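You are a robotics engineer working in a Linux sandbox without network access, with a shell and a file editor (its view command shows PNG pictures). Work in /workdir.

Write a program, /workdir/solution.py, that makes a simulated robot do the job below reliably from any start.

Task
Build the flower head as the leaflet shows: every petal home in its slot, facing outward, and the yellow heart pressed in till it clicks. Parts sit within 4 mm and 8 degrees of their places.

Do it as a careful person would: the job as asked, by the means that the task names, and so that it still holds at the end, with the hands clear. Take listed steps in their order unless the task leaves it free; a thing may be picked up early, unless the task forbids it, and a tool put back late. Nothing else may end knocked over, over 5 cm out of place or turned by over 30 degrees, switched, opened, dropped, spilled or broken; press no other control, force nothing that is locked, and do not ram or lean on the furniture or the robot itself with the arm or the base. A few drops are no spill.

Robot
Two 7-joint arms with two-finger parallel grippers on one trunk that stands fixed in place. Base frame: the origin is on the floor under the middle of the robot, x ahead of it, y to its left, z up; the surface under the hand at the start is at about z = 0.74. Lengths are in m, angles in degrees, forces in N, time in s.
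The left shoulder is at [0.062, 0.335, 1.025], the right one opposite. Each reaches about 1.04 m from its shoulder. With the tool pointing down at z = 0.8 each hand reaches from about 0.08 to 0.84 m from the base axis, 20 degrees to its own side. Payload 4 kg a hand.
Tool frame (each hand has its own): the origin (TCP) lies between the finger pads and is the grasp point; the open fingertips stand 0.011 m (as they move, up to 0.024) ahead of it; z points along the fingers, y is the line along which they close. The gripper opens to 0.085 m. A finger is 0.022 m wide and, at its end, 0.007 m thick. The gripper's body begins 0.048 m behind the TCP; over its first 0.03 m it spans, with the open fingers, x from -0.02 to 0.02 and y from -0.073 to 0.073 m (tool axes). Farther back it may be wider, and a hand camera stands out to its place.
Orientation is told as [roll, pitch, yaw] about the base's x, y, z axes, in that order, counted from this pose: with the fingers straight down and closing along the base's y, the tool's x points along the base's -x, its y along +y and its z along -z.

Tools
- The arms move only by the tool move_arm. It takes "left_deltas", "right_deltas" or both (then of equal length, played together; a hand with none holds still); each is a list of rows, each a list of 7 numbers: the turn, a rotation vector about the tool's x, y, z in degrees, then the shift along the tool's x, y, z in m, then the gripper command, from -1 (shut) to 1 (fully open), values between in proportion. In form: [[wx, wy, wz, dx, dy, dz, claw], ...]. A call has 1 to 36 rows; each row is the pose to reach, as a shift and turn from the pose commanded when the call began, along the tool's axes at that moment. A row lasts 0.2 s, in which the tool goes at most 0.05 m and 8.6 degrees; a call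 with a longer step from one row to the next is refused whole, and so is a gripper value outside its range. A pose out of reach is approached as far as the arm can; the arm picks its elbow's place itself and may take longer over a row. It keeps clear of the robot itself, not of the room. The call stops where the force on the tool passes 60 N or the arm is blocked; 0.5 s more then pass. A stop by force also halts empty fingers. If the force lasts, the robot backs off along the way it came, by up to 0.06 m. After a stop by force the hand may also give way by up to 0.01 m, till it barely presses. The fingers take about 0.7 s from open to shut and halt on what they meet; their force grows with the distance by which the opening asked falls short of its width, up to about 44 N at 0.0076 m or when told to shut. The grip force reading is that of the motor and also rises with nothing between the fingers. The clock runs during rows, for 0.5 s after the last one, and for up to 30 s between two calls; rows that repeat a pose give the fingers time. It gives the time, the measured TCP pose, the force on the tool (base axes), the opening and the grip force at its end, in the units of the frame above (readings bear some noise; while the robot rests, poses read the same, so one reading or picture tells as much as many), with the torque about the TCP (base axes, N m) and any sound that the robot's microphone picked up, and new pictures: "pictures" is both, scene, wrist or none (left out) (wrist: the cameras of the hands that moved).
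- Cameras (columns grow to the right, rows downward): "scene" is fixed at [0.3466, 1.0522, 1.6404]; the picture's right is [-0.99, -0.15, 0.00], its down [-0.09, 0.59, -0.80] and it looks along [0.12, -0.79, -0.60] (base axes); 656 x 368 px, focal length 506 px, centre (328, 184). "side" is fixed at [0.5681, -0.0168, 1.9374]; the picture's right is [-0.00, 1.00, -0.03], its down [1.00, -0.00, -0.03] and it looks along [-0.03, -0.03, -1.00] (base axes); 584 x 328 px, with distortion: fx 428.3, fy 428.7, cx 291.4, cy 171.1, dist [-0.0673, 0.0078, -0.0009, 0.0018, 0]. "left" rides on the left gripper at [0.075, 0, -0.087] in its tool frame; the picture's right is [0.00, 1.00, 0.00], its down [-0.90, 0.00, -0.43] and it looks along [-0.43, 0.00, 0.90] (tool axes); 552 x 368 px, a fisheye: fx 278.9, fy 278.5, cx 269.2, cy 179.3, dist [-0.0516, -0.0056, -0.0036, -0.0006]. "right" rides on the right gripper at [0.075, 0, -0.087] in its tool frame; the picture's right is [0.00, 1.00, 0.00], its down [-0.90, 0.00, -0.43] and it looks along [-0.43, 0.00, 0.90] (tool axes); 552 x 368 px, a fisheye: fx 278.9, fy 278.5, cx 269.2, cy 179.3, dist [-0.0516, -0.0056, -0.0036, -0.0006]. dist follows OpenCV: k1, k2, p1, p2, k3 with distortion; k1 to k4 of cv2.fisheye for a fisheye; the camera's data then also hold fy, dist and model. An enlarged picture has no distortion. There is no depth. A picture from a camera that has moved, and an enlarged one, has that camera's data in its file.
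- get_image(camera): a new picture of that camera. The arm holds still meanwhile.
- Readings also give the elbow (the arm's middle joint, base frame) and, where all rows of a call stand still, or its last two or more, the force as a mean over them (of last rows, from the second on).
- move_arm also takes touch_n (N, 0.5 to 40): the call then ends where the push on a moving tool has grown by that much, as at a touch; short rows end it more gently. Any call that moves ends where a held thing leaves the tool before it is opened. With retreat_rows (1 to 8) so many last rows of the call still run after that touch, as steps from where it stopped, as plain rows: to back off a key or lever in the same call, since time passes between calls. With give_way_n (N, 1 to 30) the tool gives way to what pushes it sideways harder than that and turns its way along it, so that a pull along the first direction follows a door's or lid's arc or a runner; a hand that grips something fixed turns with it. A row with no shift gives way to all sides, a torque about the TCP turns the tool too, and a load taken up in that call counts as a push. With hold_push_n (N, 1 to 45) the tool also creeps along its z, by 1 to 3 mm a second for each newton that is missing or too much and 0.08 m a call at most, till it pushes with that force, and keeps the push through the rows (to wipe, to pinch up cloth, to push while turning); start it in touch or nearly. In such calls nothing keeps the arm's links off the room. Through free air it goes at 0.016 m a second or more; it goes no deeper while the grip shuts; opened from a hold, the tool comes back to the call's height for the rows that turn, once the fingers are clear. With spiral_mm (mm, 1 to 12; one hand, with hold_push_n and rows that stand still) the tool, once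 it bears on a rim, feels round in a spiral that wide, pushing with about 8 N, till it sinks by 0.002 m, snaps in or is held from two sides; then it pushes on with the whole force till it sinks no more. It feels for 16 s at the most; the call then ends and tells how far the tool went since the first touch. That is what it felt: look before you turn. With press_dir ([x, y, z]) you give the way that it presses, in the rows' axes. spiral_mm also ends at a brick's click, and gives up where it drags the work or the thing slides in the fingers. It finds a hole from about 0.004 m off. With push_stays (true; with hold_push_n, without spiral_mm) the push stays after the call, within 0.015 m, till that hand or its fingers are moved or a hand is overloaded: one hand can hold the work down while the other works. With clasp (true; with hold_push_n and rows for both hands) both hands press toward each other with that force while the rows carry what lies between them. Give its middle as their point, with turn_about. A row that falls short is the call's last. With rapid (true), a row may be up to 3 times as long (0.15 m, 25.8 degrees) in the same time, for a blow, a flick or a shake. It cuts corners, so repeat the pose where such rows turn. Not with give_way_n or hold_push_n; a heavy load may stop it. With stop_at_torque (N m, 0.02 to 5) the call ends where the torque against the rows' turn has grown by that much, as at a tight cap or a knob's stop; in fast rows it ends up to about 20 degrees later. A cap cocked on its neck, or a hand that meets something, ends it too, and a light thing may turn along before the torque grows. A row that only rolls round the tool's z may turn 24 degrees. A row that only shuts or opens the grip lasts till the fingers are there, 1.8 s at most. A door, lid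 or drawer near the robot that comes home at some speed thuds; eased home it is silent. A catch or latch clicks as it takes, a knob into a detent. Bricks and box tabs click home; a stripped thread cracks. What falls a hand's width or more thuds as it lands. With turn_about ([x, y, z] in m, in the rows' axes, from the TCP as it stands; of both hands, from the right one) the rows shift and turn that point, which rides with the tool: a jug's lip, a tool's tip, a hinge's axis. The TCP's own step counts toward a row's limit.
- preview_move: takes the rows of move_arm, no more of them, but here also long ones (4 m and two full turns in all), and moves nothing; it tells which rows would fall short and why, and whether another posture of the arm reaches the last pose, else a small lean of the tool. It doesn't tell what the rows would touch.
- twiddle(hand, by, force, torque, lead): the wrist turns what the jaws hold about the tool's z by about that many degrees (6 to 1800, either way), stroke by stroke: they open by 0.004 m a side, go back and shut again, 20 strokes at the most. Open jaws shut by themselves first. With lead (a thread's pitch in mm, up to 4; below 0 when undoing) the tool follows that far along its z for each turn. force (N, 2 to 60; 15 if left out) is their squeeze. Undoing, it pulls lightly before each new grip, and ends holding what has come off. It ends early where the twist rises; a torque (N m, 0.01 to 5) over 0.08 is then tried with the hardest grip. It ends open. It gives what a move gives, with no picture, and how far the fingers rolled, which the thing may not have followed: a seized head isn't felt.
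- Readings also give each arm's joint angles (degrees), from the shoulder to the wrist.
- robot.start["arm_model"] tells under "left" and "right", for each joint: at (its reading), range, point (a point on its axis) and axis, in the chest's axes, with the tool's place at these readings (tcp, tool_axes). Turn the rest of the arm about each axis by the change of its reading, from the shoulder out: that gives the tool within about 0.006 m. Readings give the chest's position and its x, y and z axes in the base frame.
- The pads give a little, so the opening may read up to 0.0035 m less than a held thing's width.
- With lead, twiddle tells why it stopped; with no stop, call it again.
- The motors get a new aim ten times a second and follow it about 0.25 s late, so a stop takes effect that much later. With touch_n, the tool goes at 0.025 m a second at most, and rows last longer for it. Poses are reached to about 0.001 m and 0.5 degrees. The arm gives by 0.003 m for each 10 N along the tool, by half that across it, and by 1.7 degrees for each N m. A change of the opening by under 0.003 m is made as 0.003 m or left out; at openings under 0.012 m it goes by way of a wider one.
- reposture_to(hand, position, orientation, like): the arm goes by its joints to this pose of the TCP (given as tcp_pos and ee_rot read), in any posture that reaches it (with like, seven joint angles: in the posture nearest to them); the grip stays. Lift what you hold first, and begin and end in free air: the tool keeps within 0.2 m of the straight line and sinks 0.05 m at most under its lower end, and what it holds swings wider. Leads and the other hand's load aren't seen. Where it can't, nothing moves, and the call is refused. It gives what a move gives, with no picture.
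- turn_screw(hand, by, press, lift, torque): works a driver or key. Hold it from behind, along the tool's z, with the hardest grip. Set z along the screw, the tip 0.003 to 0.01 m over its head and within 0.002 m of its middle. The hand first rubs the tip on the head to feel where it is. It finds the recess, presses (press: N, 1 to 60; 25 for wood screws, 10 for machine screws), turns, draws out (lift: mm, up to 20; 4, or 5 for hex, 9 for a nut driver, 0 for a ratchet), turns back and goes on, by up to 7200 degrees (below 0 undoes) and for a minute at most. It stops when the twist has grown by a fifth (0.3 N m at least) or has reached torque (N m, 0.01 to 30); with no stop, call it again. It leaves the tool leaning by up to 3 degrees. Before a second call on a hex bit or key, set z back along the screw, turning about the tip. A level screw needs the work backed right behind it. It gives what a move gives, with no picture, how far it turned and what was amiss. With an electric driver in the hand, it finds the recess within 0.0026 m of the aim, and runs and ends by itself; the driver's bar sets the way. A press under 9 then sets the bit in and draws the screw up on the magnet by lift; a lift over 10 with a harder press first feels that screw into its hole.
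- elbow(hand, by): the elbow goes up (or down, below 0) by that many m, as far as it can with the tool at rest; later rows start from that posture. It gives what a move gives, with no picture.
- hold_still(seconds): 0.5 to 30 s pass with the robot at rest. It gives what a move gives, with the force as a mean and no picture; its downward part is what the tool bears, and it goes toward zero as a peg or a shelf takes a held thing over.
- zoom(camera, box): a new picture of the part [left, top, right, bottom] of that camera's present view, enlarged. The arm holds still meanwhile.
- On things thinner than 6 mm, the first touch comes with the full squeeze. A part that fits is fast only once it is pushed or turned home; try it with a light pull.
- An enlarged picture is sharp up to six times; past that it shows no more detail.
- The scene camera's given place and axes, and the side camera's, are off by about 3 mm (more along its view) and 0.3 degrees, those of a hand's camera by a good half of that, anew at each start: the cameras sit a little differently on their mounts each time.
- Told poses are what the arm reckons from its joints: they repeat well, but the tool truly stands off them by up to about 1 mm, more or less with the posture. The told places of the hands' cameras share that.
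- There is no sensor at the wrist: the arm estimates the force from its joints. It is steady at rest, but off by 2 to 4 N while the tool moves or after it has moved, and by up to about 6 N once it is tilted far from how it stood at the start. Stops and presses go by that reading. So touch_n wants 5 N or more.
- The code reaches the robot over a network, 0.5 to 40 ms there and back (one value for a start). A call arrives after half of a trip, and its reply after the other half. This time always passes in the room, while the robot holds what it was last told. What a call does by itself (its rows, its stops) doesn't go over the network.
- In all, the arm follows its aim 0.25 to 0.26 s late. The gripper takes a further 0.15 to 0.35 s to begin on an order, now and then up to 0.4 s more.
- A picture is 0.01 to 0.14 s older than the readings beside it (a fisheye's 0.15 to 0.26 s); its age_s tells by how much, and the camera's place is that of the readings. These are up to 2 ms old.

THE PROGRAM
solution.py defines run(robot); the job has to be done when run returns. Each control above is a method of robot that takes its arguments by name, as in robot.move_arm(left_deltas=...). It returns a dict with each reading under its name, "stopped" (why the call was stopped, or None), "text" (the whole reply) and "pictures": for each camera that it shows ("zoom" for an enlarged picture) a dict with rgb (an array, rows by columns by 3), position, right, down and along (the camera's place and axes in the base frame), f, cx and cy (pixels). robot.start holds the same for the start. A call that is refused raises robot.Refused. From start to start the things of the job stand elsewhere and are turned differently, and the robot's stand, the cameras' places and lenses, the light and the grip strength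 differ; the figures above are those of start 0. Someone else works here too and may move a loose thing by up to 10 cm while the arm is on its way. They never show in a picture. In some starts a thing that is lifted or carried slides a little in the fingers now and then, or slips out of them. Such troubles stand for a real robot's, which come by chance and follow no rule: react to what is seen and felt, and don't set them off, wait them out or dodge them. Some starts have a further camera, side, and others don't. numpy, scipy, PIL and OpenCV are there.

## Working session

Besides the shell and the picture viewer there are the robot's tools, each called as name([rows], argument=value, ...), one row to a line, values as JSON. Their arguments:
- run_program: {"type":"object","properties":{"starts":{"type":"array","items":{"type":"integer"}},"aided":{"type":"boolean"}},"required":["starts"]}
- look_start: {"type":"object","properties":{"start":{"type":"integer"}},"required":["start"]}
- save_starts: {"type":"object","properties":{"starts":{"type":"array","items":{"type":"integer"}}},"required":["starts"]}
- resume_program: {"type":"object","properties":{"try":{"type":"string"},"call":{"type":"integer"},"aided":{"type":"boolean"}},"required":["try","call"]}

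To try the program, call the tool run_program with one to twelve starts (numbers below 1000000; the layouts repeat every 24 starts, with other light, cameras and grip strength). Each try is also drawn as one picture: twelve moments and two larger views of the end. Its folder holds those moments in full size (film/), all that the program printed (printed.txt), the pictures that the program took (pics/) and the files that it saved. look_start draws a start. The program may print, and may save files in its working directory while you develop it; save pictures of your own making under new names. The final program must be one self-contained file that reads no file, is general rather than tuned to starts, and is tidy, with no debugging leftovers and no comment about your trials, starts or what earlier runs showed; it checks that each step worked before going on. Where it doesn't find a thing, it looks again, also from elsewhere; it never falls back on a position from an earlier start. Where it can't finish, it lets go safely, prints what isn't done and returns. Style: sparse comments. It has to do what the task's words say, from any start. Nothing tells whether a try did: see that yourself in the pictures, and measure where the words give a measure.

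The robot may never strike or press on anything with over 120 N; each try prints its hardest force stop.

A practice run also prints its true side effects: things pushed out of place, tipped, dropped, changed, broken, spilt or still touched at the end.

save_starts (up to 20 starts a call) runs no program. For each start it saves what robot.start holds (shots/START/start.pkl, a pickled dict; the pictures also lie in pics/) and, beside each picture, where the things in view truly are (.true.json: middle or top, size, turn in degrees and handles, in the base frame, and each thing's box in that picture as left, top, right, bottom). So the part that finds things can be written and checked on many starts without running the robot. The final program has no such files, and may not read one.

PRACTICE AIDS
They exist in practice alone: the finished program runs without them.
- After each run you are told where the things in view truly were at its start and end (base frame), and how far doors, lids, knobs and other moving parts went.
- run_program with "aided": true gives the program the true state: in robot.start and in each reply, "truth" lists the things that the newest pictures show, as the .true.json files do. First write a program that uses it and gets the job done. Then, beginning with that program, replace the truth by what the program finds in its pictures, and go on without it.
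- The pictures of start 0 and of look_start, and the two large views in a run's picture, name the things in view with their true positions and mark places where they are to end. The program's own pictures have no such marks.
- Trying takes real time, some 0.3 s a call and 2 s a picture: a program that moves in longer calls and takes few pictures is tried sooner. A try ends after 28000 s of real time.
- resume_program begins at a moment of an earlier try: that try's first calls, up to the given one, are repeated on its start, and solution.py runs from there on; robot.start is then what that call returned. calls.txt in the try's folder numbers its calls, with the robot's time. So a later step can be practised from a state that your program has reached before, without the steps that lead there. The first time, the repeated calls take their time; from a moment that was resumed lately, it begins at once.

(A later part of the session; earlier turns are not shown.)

```bash
cd /workdir && cat src/g_job.py; cat devtail.py dev.py diag.py edit.py
```

```text
# ---------------------------------------------------------------- the job

OUTLOOKS = ((-0.10, 0.08, 35), (0.03, 0.12, 38), (0.06, 0.36, 32), (-0.04, 0.48, 28),
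            (-0.17, 0.42, 30), (-0.17, 0.22, 32))  # from the board's middle, and the lean
TANG, ENTRY = 0.016, 0.021
TOUCH_N, PRESS_N, CLICK_N = 7, 14, 32
HOME_MM, HOME_DEGREES = 3, 6.5


class Stuck(Exception):
    """There is no way left to go on."""


class Job(Rig):
    def __init__(self, robot):
        super().__init__(robot)
        self.surveys = self.doubts = self.tries = 0
        self.stale, self.calibrated, self.direct, self.clicked = True, False, True, False
        self.checked, self.failures = 0, []

    def planner(self, bold=False):
        return Planner(self.world, self.arms, self.failures, bold)

    def pictures(self, arm, poses, points=None, patient=True):
        """Views from those of the poses that the hand can get to."""
        views = []
        for pose in poses:
            with suppress(Setback):
                self.travel(arm, pose, patient=patient, opening=OPEN)
                views.append(self.look(arm, points))
        return views

    def close_ups(self, arm, thing, count=3):
        """Views of a thing from different sides."""
        spread = 0.03 if thing.kind == HUB else 0.05
        points = np.concatenate([thing.cloud + spread * way for way in (*np.eye(3), *-np.eye(3))])
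        views = []
        for bearing in (0, 90, 180, 135, 45, -60):
            if len(views) < count:
                pose = facing(thing.middle, (bearing + 9 * self.doubts) * arm.side, 58, 0.3, 25)
                views += self.pictures(arm, [pose], points)
        return views

    def survey_views(self):
        """Pictures from over the whole table, from a little elsewhere each time."""
        views, n = [], self.surveys
        self.surveys += 1
        if not n:
            views = [self.view(arm, arm.lens) for arm in self.arms]
        board = find_board(views) if views else self.world.board
        middle = (np.mean(AREA_X), 0) if board is None else board[:2, 3]
        for arm in self.arms:
            self.park(self.partner(arm))
            views += self.pictures(arm, [
                upright(middle[0] + x + 0.02 * np.sin(2 * n),
                        middle[1] + (y + 0.04 * np.sin(3 * n)) * arm.side, 1.06, lean,
                        20 * np.sin(1.3 * n)) for x, y, lean in OUTLOOKS])
        return views

    def calibrate(self, views):
        """Finds from the hub how each hand's camera sits on its mount."""
        hub = self.world.hub
        for arm in self.arms[::-1]:
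            own = [view for view in views if view.mount is arm.mount and view.sees(hub.middle)]
            own += self.pictures(arm, [facing(hub.middle, 165 * arm.side, 76, 0.27, 12,
                                              spin * arm.side) for spin in (75, 170, 265)], hub.cloud)
            self.world.fit_hub(own, mount=arm.mount)
        self.calibrated = True

    def survey(self):
        world, views = self.world, self.survey_views()
        if world.hub is None:
            world.board = find_board(views)
        if world.board is None:
            raise Setback("the board isn't in sight")
        if world.leaflet is None:
            world.leaflet = find_leaflet(views, world.board)
        world.hide_leaflet(views)
        if not (world.hub and world.fit_hub(best_views(views, world.hub.middle))
                or world.find_hub(views)):
            raise Setback("the hub isn't in sight")
        if not self.calibrated:
            self.calibrate(views)
        world.find_parts(views)
        self.stale = False

    def fetch(self, kind):
        plan = self.planner().next_plan(kind)
        if plan is None and self.doubts > 1:
            plan = self.planner(bold=True).next_plan(kind)
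        if plan is None:
            self.doubts += 1
            if self.doubts > 4:
                raise Stuck(f"no {NAMES[kind]} that can be taken is in sight")
            raise Setback(f"no {NAMES[kind]} to take")
        print("PICK", plan.arm.name, NAMES[plan.part.kind], plan.part.sunk, plan.grip.hold, plan.grip.lean, plan.grip.skew, round(tilt(plan.tool)), plan.offset[:3, 3] / MM, round(plan.cost, 1), plan.direct)
        self.failures.append(plan)
        self.pick(plan)
        self.failures.pop()
        self.direct, self.tries, self.doubts = plan.direct, 0, 0

    def pick(self, plan):
        arm, part, grip, world = plan.arm, plan.part, plan.grip, self.world
        way_in = [moved(plan.tool, step) for step in plan.way_in]
        cloud = self.planner().cloud(None)
        roomy = min(gaps(pose, OPEN, cloud)[0] for pose in way_in) > 0.006
        self.travel(arm, way_in[0], plan.tool, moved(plan.tool, plan.way_out[2]),
                    opening=OPEN if roomy else max(0.06, plan.opening))
        self.glide(arm, *way_in[1:], rest=1)
        seen = replace(part)
        score = world.fit_part(seen, [self.look(arm, part.cloud)], world.others(part),
                               (6, 4, 3, 2, 1, 1), (4, 4, 1, 3, 3, 4))
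        if score > 0.45 and norm(seen.middle - part.middle) < 0.009:
            part.pose = seen.pose
        elif self.planner().setbacks(arm, part, grip) < 5:
            self.glide(arm, *way_in[1::-1])
            raise Setback(f"the {NAMES[part.kind]} isn't where it was")
        tool = plan.tool
        self.fingers(arm, plan.opening)
        self.trim(arm, backed(tool, 0.04))
        touched = self.move(arm, tool, step=0.005, touch_n=TOUCH_N + 2)
        if not touched or apart(arm.tool, tool)[0] < 4 * MM:
            self.fingers(arm, grip.width - 2 * MM if part.sunk and grip.skew else 0)
        if abs(arm.width - grip.width) > WIDTH_SLACK[grip.hold] * MM:
            self.fingers(arm, plan.opening)
            self.move(arm, *way_in[::-1])
            raise Setback(f"the {NAMES[part.kind]} wasn't gripped")
        world.loose.remove(part)
        arm.held, arm.grip = part, grip.fixed(grip.settled @ plan.offset)
        part.sunk, start = False, arm.aim
        self.move(arm, moved(start, plan.way_out[0]), step=0.006)
        arm.opening = 0
        self.glide(arm, *(moved(start, step) for step in plan.way_out[1:]), step=0.02)

    def watch(self, arm, points):
        """A view from the side, by the other hand, of what this one holds over the hub."""
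        watcher, part = self.partner(arm), arm.held
        target, outward = self.world.hub.middle + 0.06 * UP, part.pose[:3, 0] * (part.kind < HEART)
        posts = [facing(target, bearing * watcher.side, elevation, 0.38, 42)
                 for elevation in (26 + 5 * min(part.kind, SMALL), 22) for bearing in (100, 135, 70)]
        posts.sort(key=lambda post: (unit((target - post[:3, 3]) * [1, 1, 0]) @ outward > 0.87,
                                     apart(post, watcher.aim)[0] > 0.02))
        for post in posts:
            if apart(post, watcher.aim)[0] < 0.02 and watcher.opening == OPEN:
                return self.look(watcher, points)
            for view in self.pictures(watcher, [post], points, patient=False):
                return view
        return None

    def register(self, view, part):
        """Brings the other hand's view in line with the hub; tells how far it may be off (mm)."""
        hub = replace(self.world.hub)
        match = fit(hub, [view], [*self.world.seated.values(), part], (2, 2, 2, 0.05, 0.05, 0.3),
                    (3, 2, 1, 1), slop=0.01)
        if match.support < 0.6 or match.count < 25:
            return 1.5
        view.told = moved(view.told, self.world.hub.pose[:3, 3] - hub.pose[:3, 3])
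        return 0.4

    def look_down(self, arm, index):
        """A view of the held part and the hub under it, whose place it corrects."""
        part, world = arm.held, self.world
        part.pose = arm.tool @ inv(arm.grip.settled)
        around = [apply(world.seat_pose(*slot), circle(0.035, 0, 8))
                  for slot in ((part.kind, index), (HEART, 0))]
        view = self.look(arm, np.concatenate([part.cloud, *around]))
        return view, world.fit_hub([view], [part])

    def inspect(self, arm, index):
        """Measures the hub's place and how the part sits in the fingers."""
        part, (own, hub_seen) = arm.held, self.look_down(arm, index)
        if not hub_seen:
            self.find_hub_again(arm)
        side = self.watch(arm, np.r_[part.cloud + 0.015 * UP, self.world.hub.middle + circle(0.06, 0)])
        views, slop = ([own, side], (0.3, self.register(side, part))) if side else ([own], 0.3)
        seen = replace(part)
        match = fit(seen, views, self.world.things, (5, 1, 5, 1, 15, 1), (9, 7, 5, 3, 2, 1, 1),
                    arm.tool[:3, :3], slop)
        print("hover", hub_seen, slop, round(match.support, 2), match.count, (difference(np.eye(4), inv(part.pose) @ seen.pose) * np.repeat([1000, 57.3], 3)).round(1))
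        if match.support > 0.5:
            arm.grip = arm.grip.fixed(inv(seen.pose) @ arm.tool)

    def find_hub_again(self, arm):
        pass

    def has_slid(self, arm, index):
        """Whether the part has shifted in the fingers since it was measured."""
        view, _ = self.look_down(arm, index)
        seen = replace(arm.held, sunk=True)
        match = fit(seen, [view], [], (3, 1, 3, 1, 3, 1), (4, 2, 1), arm.tool[:3, :3], 0.3)
        slide = norm(seen.cloud - arm.held.cloud, axis=1).max()
        print("near", _, round(match.support, 2), match.count, round(slide / MM, 1))
        return match.support < 0.2 or slide > 2 * MM

    def seat_tool(self, arm, index, spin):
        return self.world.seat_pose(arm.held.kind, index) @ turn("z", spin) @ arm.grip.settled

    def choose_seat(self, arm):
        _, index, spin = self.planner().best_seat(arm, arm.held, arm.grip, np.zeros(1), -MM)
        return None if index is None else (index, spin)

    def deliver(self, arm):
        self.tries += 1
        if self.tries > 8:
            raise Stuck(f"the {NAMES[arm.held.kind]} can't be put anywhere")
        choice = self.direct and self.tries < 6 and self.choose_seat(arm)
        if not choice:
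            return self.lay_down(arm)
        tool = self.seat_tool(arm, *choice)
        self.travel(arm, raised(tool, HOVER), tool)
        self.inspect(arm, choice[0])
        tool, planner = self.seat_tool(arm, *choice), self.planner()
        if planner.placing_costs(arm, arm.grip, tool @ inv(arm.grip.settled), planner.cloud(None),
                                 -MM)[0] == np.inf:
            return None
        self.glide(arm, raised(tool, HOVER - 0.01), raised(tool, ENTRY), step=0.02, rest=1)
        if (self.has_slid(arm, choice[0]) and self.tries < 3) or not self.insert(arm, *choice):
            return self.glide(arm, raised(arm.aim, HOVER - ENTRY), step=0.015)
        kind, index = arm.held.kind, choice[0]
        self.world.seated[kind, index] = Thing(kind, self.world.seat_pose(kind, index), True)
        self.let_go(arm)
        print("home", self.is_home(kind, index, [self.look(arm, self.world.seated[kind, index].cloud)]))

    def insert(self, arm, index, spin):
        """Feels the tang into its slot and pushes it home; False where it doesn't go."""
        tool = self.seat_tool(arm, index, spin)
        self.trim(arm, raised(tool, ENTRY - 0.002))
        self.move(arm, raised(tool, 0.005), step=0.002, touch_n=TOUCH_N)
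        print("in", difference(tool, arm.tool)[:3] / MM, arm.force)
        if arm.tool[2, 3] - tool[2, 3] > 0.011 and self.tries > 2:
            self.move(arm, arm.aim, rest=2, hold_push_n=9, spiral_mm=3,
                      press_dir=(-tool[2, :3]).tolist())
            print("spiral", difference(tool, arm.tool)[:3] / MM, arm.force, self.reply["stopped"])
        if arm.tool[2, 3] - tool[2, 3] < 0.011:
            force = CLICK_N if arm.held.kind == HEART else PRESS_N
            self.move(arm, raised(arm.aim, -0.012 - force * 0.8 * MM), step=0.002, touch_n=force)
        print("press", difference(tool, arm.tool)[:3] / MM, arm.force, self.reply["text"].split("chest axes")[1][60:])
        return abs(arm.tool[2, 3] - tool[2, 3]) < 0.0035

    def is_home(self, kind, index, views):
        world = self.world
        thing = world.seated[kind, index]
        seen = replace(thing)
        score = world.fit_part(seen, views, world.others(thing), (4, 3, 2, 1), (3, 3, 3, 6, 6, 4))
        print("   ", round(score, 2), (difference(np.eye(4), inv(thing.pose) @ seen.pose) * np.repeat([1000, 57.3], 3)).round(1))
        distance, angle = apart(seen.pose, thing.pose)
        return score > 0.4 and distance < HOME_MM * MM and (angle < HOME_DEGREES or kind == HEART)

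    def let_go(self, arm):
        arm.held = None
        self.fingers(arm, arm.grip.release)
        away = backed(arm.aim, 0.03)
        self.glide(arm, away, raised(away, 0.06), step=0.015)
        self.fingers(arm, OPEN)

    def lay_down(self, arm):
        part, world = arm.held, self.world
        _, pose, rest = self.planner().best_spot(arm, part, arm.grip, np.zeros(1))
        if pose is None:
            raise Setback(f"no room to lay the {NAMES[part.kind]} down")
        tool = pose @ arm.grip.settled
        self.travel(arm, raised(tool, HOVER), tool)
        self.glide(arm, raised(tool, 0.02), step=0.02)
        self.move(arm, tool, step=0.003, touch_n=TOUCH_N)
        self.let_go(arm)
        part.pose = rest
        found = world.identify(self.close_ups(arm, part), part.middle, [part.kind], world.things)
        if found is None:
            raise Setback(f"the {NAMES[part.kind]} isn't where it was laid")
        print("laid", (difference(np.eye(4), inv(rest) @ found.pose) * np.repeat([1000, 57.3], 3)).round(1))
        found.cleared = True
        world.loose.append(found)

    def step(self):
        """Does the next thing that is due; False once the flower is whole."""
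        holder = next((arm for arm in self.arms if arm.held), None)
        due = [kind for kind in range(len(RINGS)) if self.world.free_seats(kind)]
        if holder:
            self.deliver(holder)
        elif self.stale:
            self.survey()
        elif due:
            self.fetch(due[0])
        return bool(due)

    def work(self):
        for _ in range(150):
            try:
                if not self.step():
                    return
            except Setback as setback:
                print(f"Setback: {setback}.")
                self.stale = True
                if self.surveys > 4:
                    raise Stuck("too many setbacks") from setback
        raise Stuck("too many steps")


def run(robot):
    job = Job(robot)
    try:
        job.work()
    except Stuck as reason:
        print(f"Not finished: {reason}.")
    for arm in job.arms:
        job.park(arm)


# ======== development wrapper (not part of the final program)
import pickle, time, traceback, os, sys, types
RESUME = None


def _pack(reply):
    if not isinstance(reply, dict):
        return reply
    out = dict(reply)
    if out.get("pictures"):
        out["pictures"] = {k: {**p, "rgb": cv2.imencode(".png", p["rgb"])[1]} for k, p in out["pictures"].items()}
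    return out


class _Recorder:
    def __init__(self, robot):
        self.robot, self.start, self.Refused = robot, robot.start, robot.Refused
        self.file = open("log.pkl", "wb")
        self.n = self.refused = 0
        pickle.dump(("start", {}, _pack(robot.start)), self.file)

    def __getattr__(self, name):
        def call(**kw):
            self.n += 1
            try:
                reply = getattr(self.robot, name)(**kw)
            except self.Refused as e:
                self.refused += 1
                pickle.dump((name, kw, str(e)), self.file); self.file.flush()
                raise
            pickle.dump((name, kw, _pack(reply)), self.file); self.file.flush()
            return reply
        return call


_core = sys.modules["core"] = types.ModuleType("core")
for _c in (Thing, World, Arm, Grip, Taking):
    _c.__module__ = "core"
    setattr(_core, _c.__name__, _c)
_run, _step, _print = run, Job.step, print
_rec = []


def print(*args):
    _print(f"[{_rec[0].n}]", *args)


def _saving_step(self):
    lenses = [arm.lens for arm in self.arms]
    for arm in self.arms:
        arm.lens = {k: v for k, v in arm.lens.items() if k != "rgb"}
    state = {k: v for k, v in self.__dict__.items() if k != "robot"}
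    state["reply"] = {k: v for k, v in self.reply.items() if k != "pictures"}
    with open("states.pkl", "ab") as f:
        pickle.dump((self.robot.n, pickle.dumps(state)), f)
    for arm, lens in zip(self.arms, lenses):
        arm.lens = lens
    return _step(self)


Job.step = _saving_step


def run(robot):
    np.set_printoptions(precision=1, suppress=True, linewidth=170)
    rec = _Recorder(robot)
    _rec[:] = [rec]
    if os.environ.get("X") or RESUME:
        def init(self, robot):
            with open(f"/workdir/runs/{RESUME[0]}/states.pkl", "rb") as f:
                while (entry := pickle.load(f))[0] != RESUME[1]:
                    pass
            self.__dict__.update(pickle.loads(entry[1]), robot=robot)
            for arm in self.arms:
                arm.lens["rgb"] = np.zeros((368, 552, 3), np.uint8)
        Job.__init__ = init
    try:
        _run(rec)
    except Exception:
        _print(traceback.format_exc())
    _print("cpu", round(time.process_time()), "calls", rec.n, "refused", rec.refused)
import os
os.environ['OMP_NUM_THREADS']=os.environ['OPENBLAS_NUM_THREADS']='1'
import glob,pickle,time,sys,types
import numpy as np,cv2
from mont import mont
np.set_printoptions(precision=3,suppress=True,linewidth=170)
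src=''.join(open(f).read() for f in sorted(glob.glob('/workdir/src/*.py')))
if open('/workdir/core.py').read()!=src:
    open(f'/workdir/core{os.getpid()}.tmp','w').write(src);os.replace(f'/workdir/core{os.getpid()}.tmp','/workdir/core.py')
from core import *
import core
DOWNP=turn('y',180)
def toolpose(r,h): return shift(*r[h+'_tcp_pos'])@turn('xyz',*r[h+'_ee_rot'])@DOWNP
CAM=shift(0.075,0,-0.087);CAM[:3,:3]=np.array([[0,1,0],[-0.9032,0,-0.4293],[-0.4293,0,0.9032]]).T
def load_survey(path):
    S=pickle.load(open(path,'rb'));mounts={'left':np.eye(4),'right':np.eye(4)};V={}
    for n,r in S[1:]:
        h=n.split('_')[1];v=View(list(r['pictures'].values())[0],mounts[h]);v.grippers=[(v.told@inv(CAM),0.085)];V[n]=v
    return S[0][1],V,mounts
def overlay(v,things,scale=1,clear=True):
    im=cv2.resize(v.picture['rgb'][...,::-1],None,fx=scale,fy=scale,interpolation=cv2.INTER_CUBIC)
    for t in things:
        for e in t.shape.edges:
            u=(v.project(apply(t.pose,e[:2]))+.5)*scale-.5
            if np.abs(u).max()<3000: cv2.line(im,tuple(map(int,u[0]*16)),tuple(map(int,u[1]*16)),[(255,255,0),(255,0,0),(0,0,0),(255,0,255),(0,255,255),(0,255,255)][t.kind],1,cv2.LINE_AA,4)
    if clear:
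        c,_=cv2.findContours(cv2.resize(v.clear,None,fx=scale,fy=scale),cv2.RETR_LIST,cv2.CHAIN_APPROX_NONE);cv2.drawContours(im,c,-1,(0,160,255),1)
    return im
def load_log(path):
    L=[];f=open(path,'rb')
    while True:
        try: L.append(pickle.load(f))
        except Exception: break
    return L
def unpack(r):
    if not isinstance(r,dict) or not r.get('pictures'): return r
    r=dict(r);r['pictures']={k:{**p,'rgb':cv2.imdecode(p['rgb'],1)} for k,p in r['pictures'].items()};return r
class Diverged(BaseException): pass
class Replay:
    class Refused(Exception): pass
    def __init__(s,run,strict=True,stop=None):
        s.log=load_log(f'/workdir/runs/{run}/log.pkl');s.start=unpack(s.log[0][2]);s.n=0;s.last=s.start;s.stop=stop;s.strict=strict
    def __getattr__(s,name):
        def call(**kw):
            s.n+=1
            if s.n>=len(s.log) or s.n==s.stop: raise Diverged('end')
            n,k,r=s.log[s.n]
            if n!=name: raise Diverged(f'{s.n}: {name} instead of {n}')
            if isinstance(r,str): raise s.Refused(r)
            s.last=unpack(r);return s.last
        return call
class Fake:
    """kinematic stand-in without pictures"""
    class Refused(Exception): pass
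    def __init__(s,start):
        s.start=start;s.state=dict(start);s.arms={h:Arm(h,start) for h in('left','right')};s.t=0;s.trace=[]
    def put(s,h,T,q):
        s.state=dict(s.state);s.state[h+'_tcp_pos']=T[:3,3].tolist();s.state[h+'_ee_rot']=Rotation.from_matrix((T@DOWN)[:3,:3]).as_euler('xyz',degrees=True).tolist();s.state[h+'_joint angles']=list(q);s.arms[h].read(s.state);return s.state
    def move_arm(s,**kw):
        h='left' if 'left_deltas' in kw else 'right';r=np.array(kw[h+'_deltas'][-1]);a=s.arms[h]
        T=a.tool@moved(np.eye(4),r[3:6],np.radians(r[:3]));s.t+=0.5+0.2*len(kw[h+'_deltas']);s.trace.append(('move',h,T[:3,3]));return s.put(h,T,a.nearest(T,a.joints))
    def reposture_to(s,hand,position,orientation,like):
        d=np.abs(np.array(like)-s.arms[hand].joints).max();s.t+=1+d/40;s.trace.append(('repo',hand,np.array(position),np.round(like),round(d)));return s.put(hand,shift(*position)@turn('xyz',*orientation)@DOWN,like)
    def get_image(s,camera): return {'pictures':{camera:s.start['pictures'][camera]}}
    def zoom(s,camera,box): return {'pictures':{'zoom':s.start['pictures'][camera]}}
"""diag.py run a-b,c-d [cols] : replays, prints every fit between these calls and draws them"""
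from dev import *
def restore(J,R,run,a):
    S=[s for s in load_log(f'runs/{run}/states.pkl') if s[0]<=a]
    n,d=S[-1];d=pickle.loads(d);J.__dict__.update(d);R.n=n
    for arm in J.arms: arm.lens={**arm.lens,'rgb':np.zeros((368,552,3),np.uint8)}
def start(run,a,b=None):
    R=Replay(run,stop=b);J=Job(R);restore(J,R,run,a);return R,J
if __name__=='__main__':
    run=sys.argv[1];cols=int(sys.argv[3]) if len(sys.argv)>3 else 3
    ims=[];fit0=core.fit;view0=Rig.view
    def view(self,arm,pic):
        v=view0(self,arm,pic);v.n=R.n;return v
    Rig.view=view
    def fit1(thing,views,others,*args,**kw):
        before=thing.pose.copy();m=fit0(thing,views,others,*args,**kw)
        if R.n>=a and len(views)<=int(os.environ.get('MAXV',3)) and all(getattr(v,'n',0)>=a for v in views):
            print(R.n,'kind',thing.kind,'views',[v.n for v in views],'sup %.2f n %d'%(m.support,m.count),'delta',(difference(np.eye(4),inv(before)@thing.pose)*np.repeat([1000,57.3],3)).round(1),'sd',(np.sqrt(np.diag(m.spread))*np.repeat([1000,57.3],3)).round(1))
            for v in views:
                im=overlay(v,[thing]) if not os.environ.get('RAW') else overlay(v,[]);S=Sight(v,thing,others);p,g,o=S.edges(thing,0.001)
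                for u,e in zip(v.project(p),o): cv2.circle(im,tuple(map(int,u)),1,(0,255,0) if abs(e)<1.3*(.45+.25e-3*S.scale) else (0,255,255),-1)
                cv2.putText(im,str(v.n),(4,20),0,.7,(255,255,255),2)
                if thing.kind!=HUB or os.environ.get('HUB'): ims.append(im)
        return m
    core.fit=fit1
    for span in sys.argv[2].split(','):
        a,b=map(int,span.split('-'));R,J=start(run,a,b+1)
        try: J.work()
        except (Diverged,Stuck) as e: print('end',e)
    if ims: mont(ims[:int(os.environ.get('N',9))],cols,'v/a.png',float(os.environ.get('SC',1)))
def sub(p,*pairs):
    p='/workdir/src/'+p;s=open(p).read()
    for a,b in pairs:
        assert s.count(a)==1,(p,a,s.count(a));s=s.replace(a,b)
    open(p,'w').write(s)
def between(p,a,b,new):
    p='/workdir/src/'+p;s=open(p).read()
    assert s.count(a)==1,(a,s.count(a));i=s.index(a);j=s.index(b,i) if b else len(s)
    open(p,'w').write(s[:i]+new+s[j:])
```

```bash
cd /workdir && ls runs runs/011* | head -60; tail -c 9000 runs/011*/printed.txt
```

```text
runs:
002_start0
003_start0
004_start0
005_start0
006_start0
007_start0
008_start0
008_start1
008_start2
009_start0
009_start1
009_start10
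009_start11
009_start2
009_start3
009_start4
009_start5
009_start6
009_start7
009_start8
009_start9
010_start0
011_start0
012_start0
013_start0

runs/011_start0:
calls.txt
film
film.png
log.pkl
pics
printed.txt
solution.py
states.pkl
] press [ 0.1 -0.4  0.4] [0.3 1.6 1.6] d in row 9 (left hand): the force on the tool changed by as much as was asked; the commanded pose now lies on the row's line, as far along as the tool got
[308]     0.96 [ 0.3 -0.2  0.1  0.3  2.6  0.3]
[308] home True
[308] PICK left large petal True block 20 0 18 [-3.   0.  -1.5] 2.9 True
[352] Setback: no way for the left hand.
[382] Setback: no way for the left hand.
[412] Setback: no way for the left hand.
[442] Setback: no way for the left hand.
[472] Setback: no way for the left hand.
[489] laid [ 0.  -1.1 -1.1  0.1 -0.2  0.2]
[527] PICK right large petal False block -10 0 41 [7.5 0.  1.5] 2.2 True
[544] hover True (0.3, 0.4) 0.99 70 [ 0.5 -0.2  0.6  0.5  1.1  0.1]
[546] near True 0.0 6 0.0
[551] hover True (0.3, 0.4) 1.0 74 [ 0.1  0.1  0.1  0.1 -0.1  0.1]
[553] near True 0.0 6 0.0
[558] hover True (0.3, 0.4) 1.0 73 [ 0.3 -0.  -0.  -0.   0.   0.1]
[560] near True 0.0 6 0.0
[562] in [ 0.3 -0.7  5.3] [-1.2 -1.8  3. ]
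[563] press [-0.  -0.6  0. ] [-2.2 -0.6  0.7] d in row 10 (right hand): the force on the tool changed by as much as was asked; the commanded pose now lies on the row's line, as far along as the tool got
[567]     0.95 [ 0.2 -0.   0.1  0.3  2.4  0.2]
[567] home True
[567] PICK right medium petal True block -10 0 12 [7.5 0.  1.5] 2.1 True
[582] hover True (0.3, 0.4) 0.82 49 [-3.4  1.5  2.  -0.6  1.1 -0.2]
[584] near True 0.5 10 1.2
[586] in [ 0.9 -0.5 17.4] [-0.4  2.1 -0.7]
[586] press [ 0.9 -0.5 17.4] [-0.4  2.1 -0.7] d in row 5 (right hand): the force on the tool changed by as much as was asked; the commanded pose now lies on the row's line, as far along as the tool got
[593] hover True (0.3, 0.4) 0.89 54 [ 4.3 -0.5 -1.2  0.1  0.4 -0. ]
[595] near True 0.08 9 1.3
[600] hover True (0.3, 0.4) 0.84 58 [-0.1 -0.1 -0.1  0.1  0.1  0.1]
[602] near True 0.08 8 1.1
[604] in [ 0.3 -0.3  6.3] [ 2.5 -0.5  2.9]
[605] press [ 0.4 -0.2  0. ] [ 1.3 -0.4  1.2] d in row 10 (right hand): the force on the tool changed by as much as was asked; the commanded pose now lies on the row's line, as far along as the tool got
[609]     0.96 [ 0.1 -0.3 -0.3  0.4  1.9  0.4]
[609] home True
[609] PICK right medium petal True block -10 0 12 [7.5 0.  1.5] 2.1 True
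[624] hover True (0.3, 0.4) 1.0 32 [-0.3  0.2  0.5  0.   0.4  0. ]
[626] near True 0.0 6 0.0
[631] hover True (0.3, 0.4) 0.97 39 [-0.6 -0.  -3.   0.4  2.  -0.2]
[633] near True 0.0 6 0.0
[638] hover True (0.3, 0.4) 1.0 34 [ 0.5  0.1 -0.7  0.1 -0.6 -0. ]
[640] near True 0.0 6 0.0
[642] in [-0.4  0.2  5.4] [-3.3  0.8  1.1]
[643] press [ 0.1  0.1 -0.8] [-3.9  0.3  1.9] d in row 9 (right hand): the force on the tool changed by as much as was asked; the commanded pose now lies on the row's line, as far along as the tool got
[647]     0.94 [-0.3 -0.2  0.4  0.3  2.4  0.3]
[647] home True
[647] PICK right medium petal True block -10 0 13 [7.5 0.  1.5] 2.1 True
[664] hover True (0.3, 0.4) 0.98 45 [-0.5  0.1  1.6 -0.7  1.2 -0.2]
[666] near True 0.0 6 0.0
[671] hover True (0.3, 0.4) 0.98 44 [-0.  -0.3  0.1 -0.3 -0.2 -0.1]
[673] near True 0.0 6 0.0
[678] hover True (0.3, 0.4) 0.82 51 [-4.2  1.6  1.8 -0.6  0.1  0.2]
[680] near True 0.58 10 1.1
[682] in [ 1.1 -0.1 18.2] [-1.5 -0.1  1.2]
[683] spiral [-4.4  2.6  2.2] [-2.2  0.6  0.6] stopped in row 3 (right hand): it sank and bears again, or is held from two sides; the commanded pose is now the measured one
[684] press [-4.3  2.7  2.2] [-2.5 -0.8  1.8] d in row 6 (right hand): the force on the tool changed by as much as was asked; the commanded pose now lies on the row's line, as far along as the tool got
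[688]     0.98 [ 0.1  0.2 -0.2 -0.   1.8 -0. ]
[688] home True
[688] PICK right medium petal True block -10 0 12 [7.5 0.  1.5] 2.1 True
[703] hover True (0.3, 0.4) 0.97 71 [ 0.3  0.2  0.9 -1.   0.1  0.1]
[705] near True 0.5 6 4.2
[710] hover True (0.3, 0.4) 1.0 41 [ 0.6 -0.1 -0.2  0.1  0.4  0. ]
[712] near True 0.0 6 0.0
[717] hover True (0.3, 0.4) 0.97 73 [-0.8  0.1 -0.1  0.1 -0.4 -0.1]
[719] near True 0.5 6 4.1
[721] in [ 0.5 -0.6  5.1] [-4.  -1.5  1.7]
[722] press [ 0.7 -0.3 -0.4] [-2.8 -0.8  1.7] d in row 9 (right hand): the force on the tool changed by as much as was asked; the commanded pose now lies on the row's line, as far along as the tool got
[726]     0.92 [-0.  -0.4 -0.  -0.   2.3  0.1]
[726] home True
[726] PICK right medium petal True block -10 0 12 [7.5 0.  1.5] 2.1 True
[741] hover True (0.3, 0.4) 0.96 48 [-0.2  0.   0.4 -0.4 -0.1  0.5]
[743] near True 0.5 6 4.3
[748] hover True (0.3, 0.4) 0.78 36 [-0.5  0.2 -2.2  0.2  0.1 -0. ]
[750] near True 0.5 6 4.4
[755] hover True (0.3, 0.4) 0.92 40 [ 0.4 -0.2  0.1  0.5  1.8 -0.2]
[757] near True 0.0 6 0.0
[759] in [0.  0.2 4.8] [-3.4 -0.6  1.1]
[760] press [ 0.5  0.3 -0.2] [-2.7 -0.6  1.4] d in row 10 (right hand): the force on the tool changed by as much as was asked; the commanded pose now lies on the row's line, as far along as the tool got
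[764]     0.82 [-0.7 -0.1  1.1  0.   3.5  0. ]
[764] home True
[764] PICK right medium petal True block 0 0 2 [7.5 0.  0. ] 2.9 True
[779] hover True (0.3, 0.4) 0.92 88 [ 0.4  0.1 -6.7 -0.6  2.6  0. ]
[781] near True 0.08 8 1.8
[786] hover True (0.3, 0.4) 0.9 86 [-0.3  0.1  0.2  0.5  0.6  0.2]
[788] near True 0.08 8 2.9
[793] hover True (0.3, 0.4) 0.9 86 [ 0.2 -0.   0.2  0.   0.1  0. ]
[795] near True 0.08 7 1.0
[797] in [0.4 0.  5.8] [0.2 0.  1.7]
[798] press [ 0.7  0.1 -1.1] [-0.5  0.6  1.5] d in row 9 (right hand): the force on the tool changed by as much as was asked; the commanded pose now lies on the row's line, as far along as the tool got
[802]     0.9 [-0.3  0.3  0.4  0.1  2.5  0.1]
[802] home True
[802] PICK right small petal True block 0 0 3 [7.5 0.  4.5] 0.9 True
[819] hover True (0.3, 0.4) 1.0 40 [ 0.2  0.3 -6.1  0.4  1.7 -0.1]
[821] near True 0.08 7 1.0
[826] hover True (0.3, 0.4) 0.92 38 [ 0.1 -0.3 -0.1  0.4  1.8 -0.1]
[828] near True 0.08 7 1.2
[833] hover True (0.3, 0.4) 0.88 32 [ 0.8  0.1 -0.2 -0.  -0.5  0. ]
[835] near True 0.08 7 0.9
[837] in [0.3 0.1 4.6] [-3.4 -0.7  0.4]
[838] press [ 0.1  0.2 -0.4] [-1.  -0.6  2. ] d in row 9 (right hand): the force on the tool changed by as much as was asked; the commanded pose now lies on the row's line, as far along as the tool got
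[842]     0.94 [-0.6 -0.1  0.2  0.2  3.   0.5]
[842] home True
[842] PICK left small petal False block 10 8 56 [6. 0. 3.] 5.1 True
[861] hover True (0.3, 0.4) 0.61 18 [-1.7  0.3  1.2  0.1 -6.6 -0.1]
[863] near True 0.17 7 2.6
[870] hover True (0.3, 0.4) 0.92 63 [ 2.2  0.8 -0.8  0.8  6.1  0.5]
[872] near True 0.0 7 0.0
[877] hover True (0.3, 0.4) 0.44 80 [ 0.3 -1.2 -1.9 -0.4 -0.9  0.6]
[879] near True 0.08 7 0.6
[881] in [ 0.8 -0.3  6. ] [ 3.3 -0.2  3.6]
[882] press [ 0.6 -0.1  0.6] [1.1 0.4 3.1] d in row 9 (left hand): the force on the tool changed by as much as was asked; the commanded pose now lies on the row's line, as far along as the tool got
[886]     1.0 [-0.9  1.3  0.8 -0.1  3.   1.5]
[886] home True
[886] PICK right small petal False block 20 4 48 [6. 0. 0.] 5.8 True
[905] hover True (0.3, 0.4) 0.85 59 [ 1.8 -0.2 -0.1 -1.5 -0.4 -0. ]
[907] near True 0.0 6 0.0
[912] hover True (0.3, 0.4) 0.89 63 [-0.1 -0.6  0.1 -0.   0.  -0. ]
[914] near True 0.08 7 1.2
[919] hover True (0.3, 0.4) 0.92 60 [-0.3  0.6  0.2  0.1  0.1  0.1]
[921] near True 0.08 7 1.3
[923] in [ 0.1 -0.   5.1] [-2.   0.2  0.8]
[924] press [ 0.1  0.1 -0.1] [-2.7  0.7  0.7] d in row 9 (right hand): the force on the tool changed by as much as was asked; the commanded pose now lies on the row's line, as far along as the tool got
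[928]     0.97 [-1.3 -0.3  1.  -0.1  2.6  0.2]
[928] home True
[928] PICK left small petal False block 45 0 23 [7.5 0.  7.5] 6.4 False
[957] laid [ 1.6 -0.4 -0.8  0.2 -2.4  0.3]
[957] PICK right small petal False block 10 0 52 [6.  0.  4.5] 4.1 True
[976] hover True (0.3, 0.4) 0.99 67 [ 0.6  0.   1.2  0.1 -0.5  0.3]
[978] near True 0.0 6 0.0
[983] hover True (0.3, 0.4) 0.97 67 [ 0.5 -0.  -0.3  0.1 -0.1  0.2]
[985] near True 0.0 6 0.0
[990] hover True (0.3, 0.4) 0.97 67 [-0.4  0.1  0.1  0.   0.1  0. ]
[992] near True 0.0 6 0.0
[994] in [-0.  -0.4  7.6] [-1.9  0.4  5.1]
[995] press [ 0.2 -0.3 -0.5] [-0.3  0.1  1.7] d in row 10 (right hand): the force on the tool changed by as much as was asked; the commanded pose now lies on the row's line, as far along as the tool got
[999]     0.98 [0.3 0.6 0.8 0.3 3.8 0.6]
[999] home True
[999] PICK right small petal False rims 60 0 7 [ 0.  0. -3.] 6.4 False
[1009] Setback: the small petal wasn't gripped.
[1051] PICK right small petal False block 10 8 52 [7.5 0.  3. ] 6.8 True
[1066] Setback: no way for the right hand.
[1070] Setback: no way for the right hand.
[1074] Setback: no way for the right hand.
[1078] Setback: no way for the right hand.
[1082] Setback: no way for the right hand.
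[1082] Setback: no way for the right hand.
[1082] Setback: no way for the right hand.
[1082] Setback: no way for the right hand.
[1082] Not finished: the small petal can't be put anywhere.
cpu 208 calls 1084 refused 79
```

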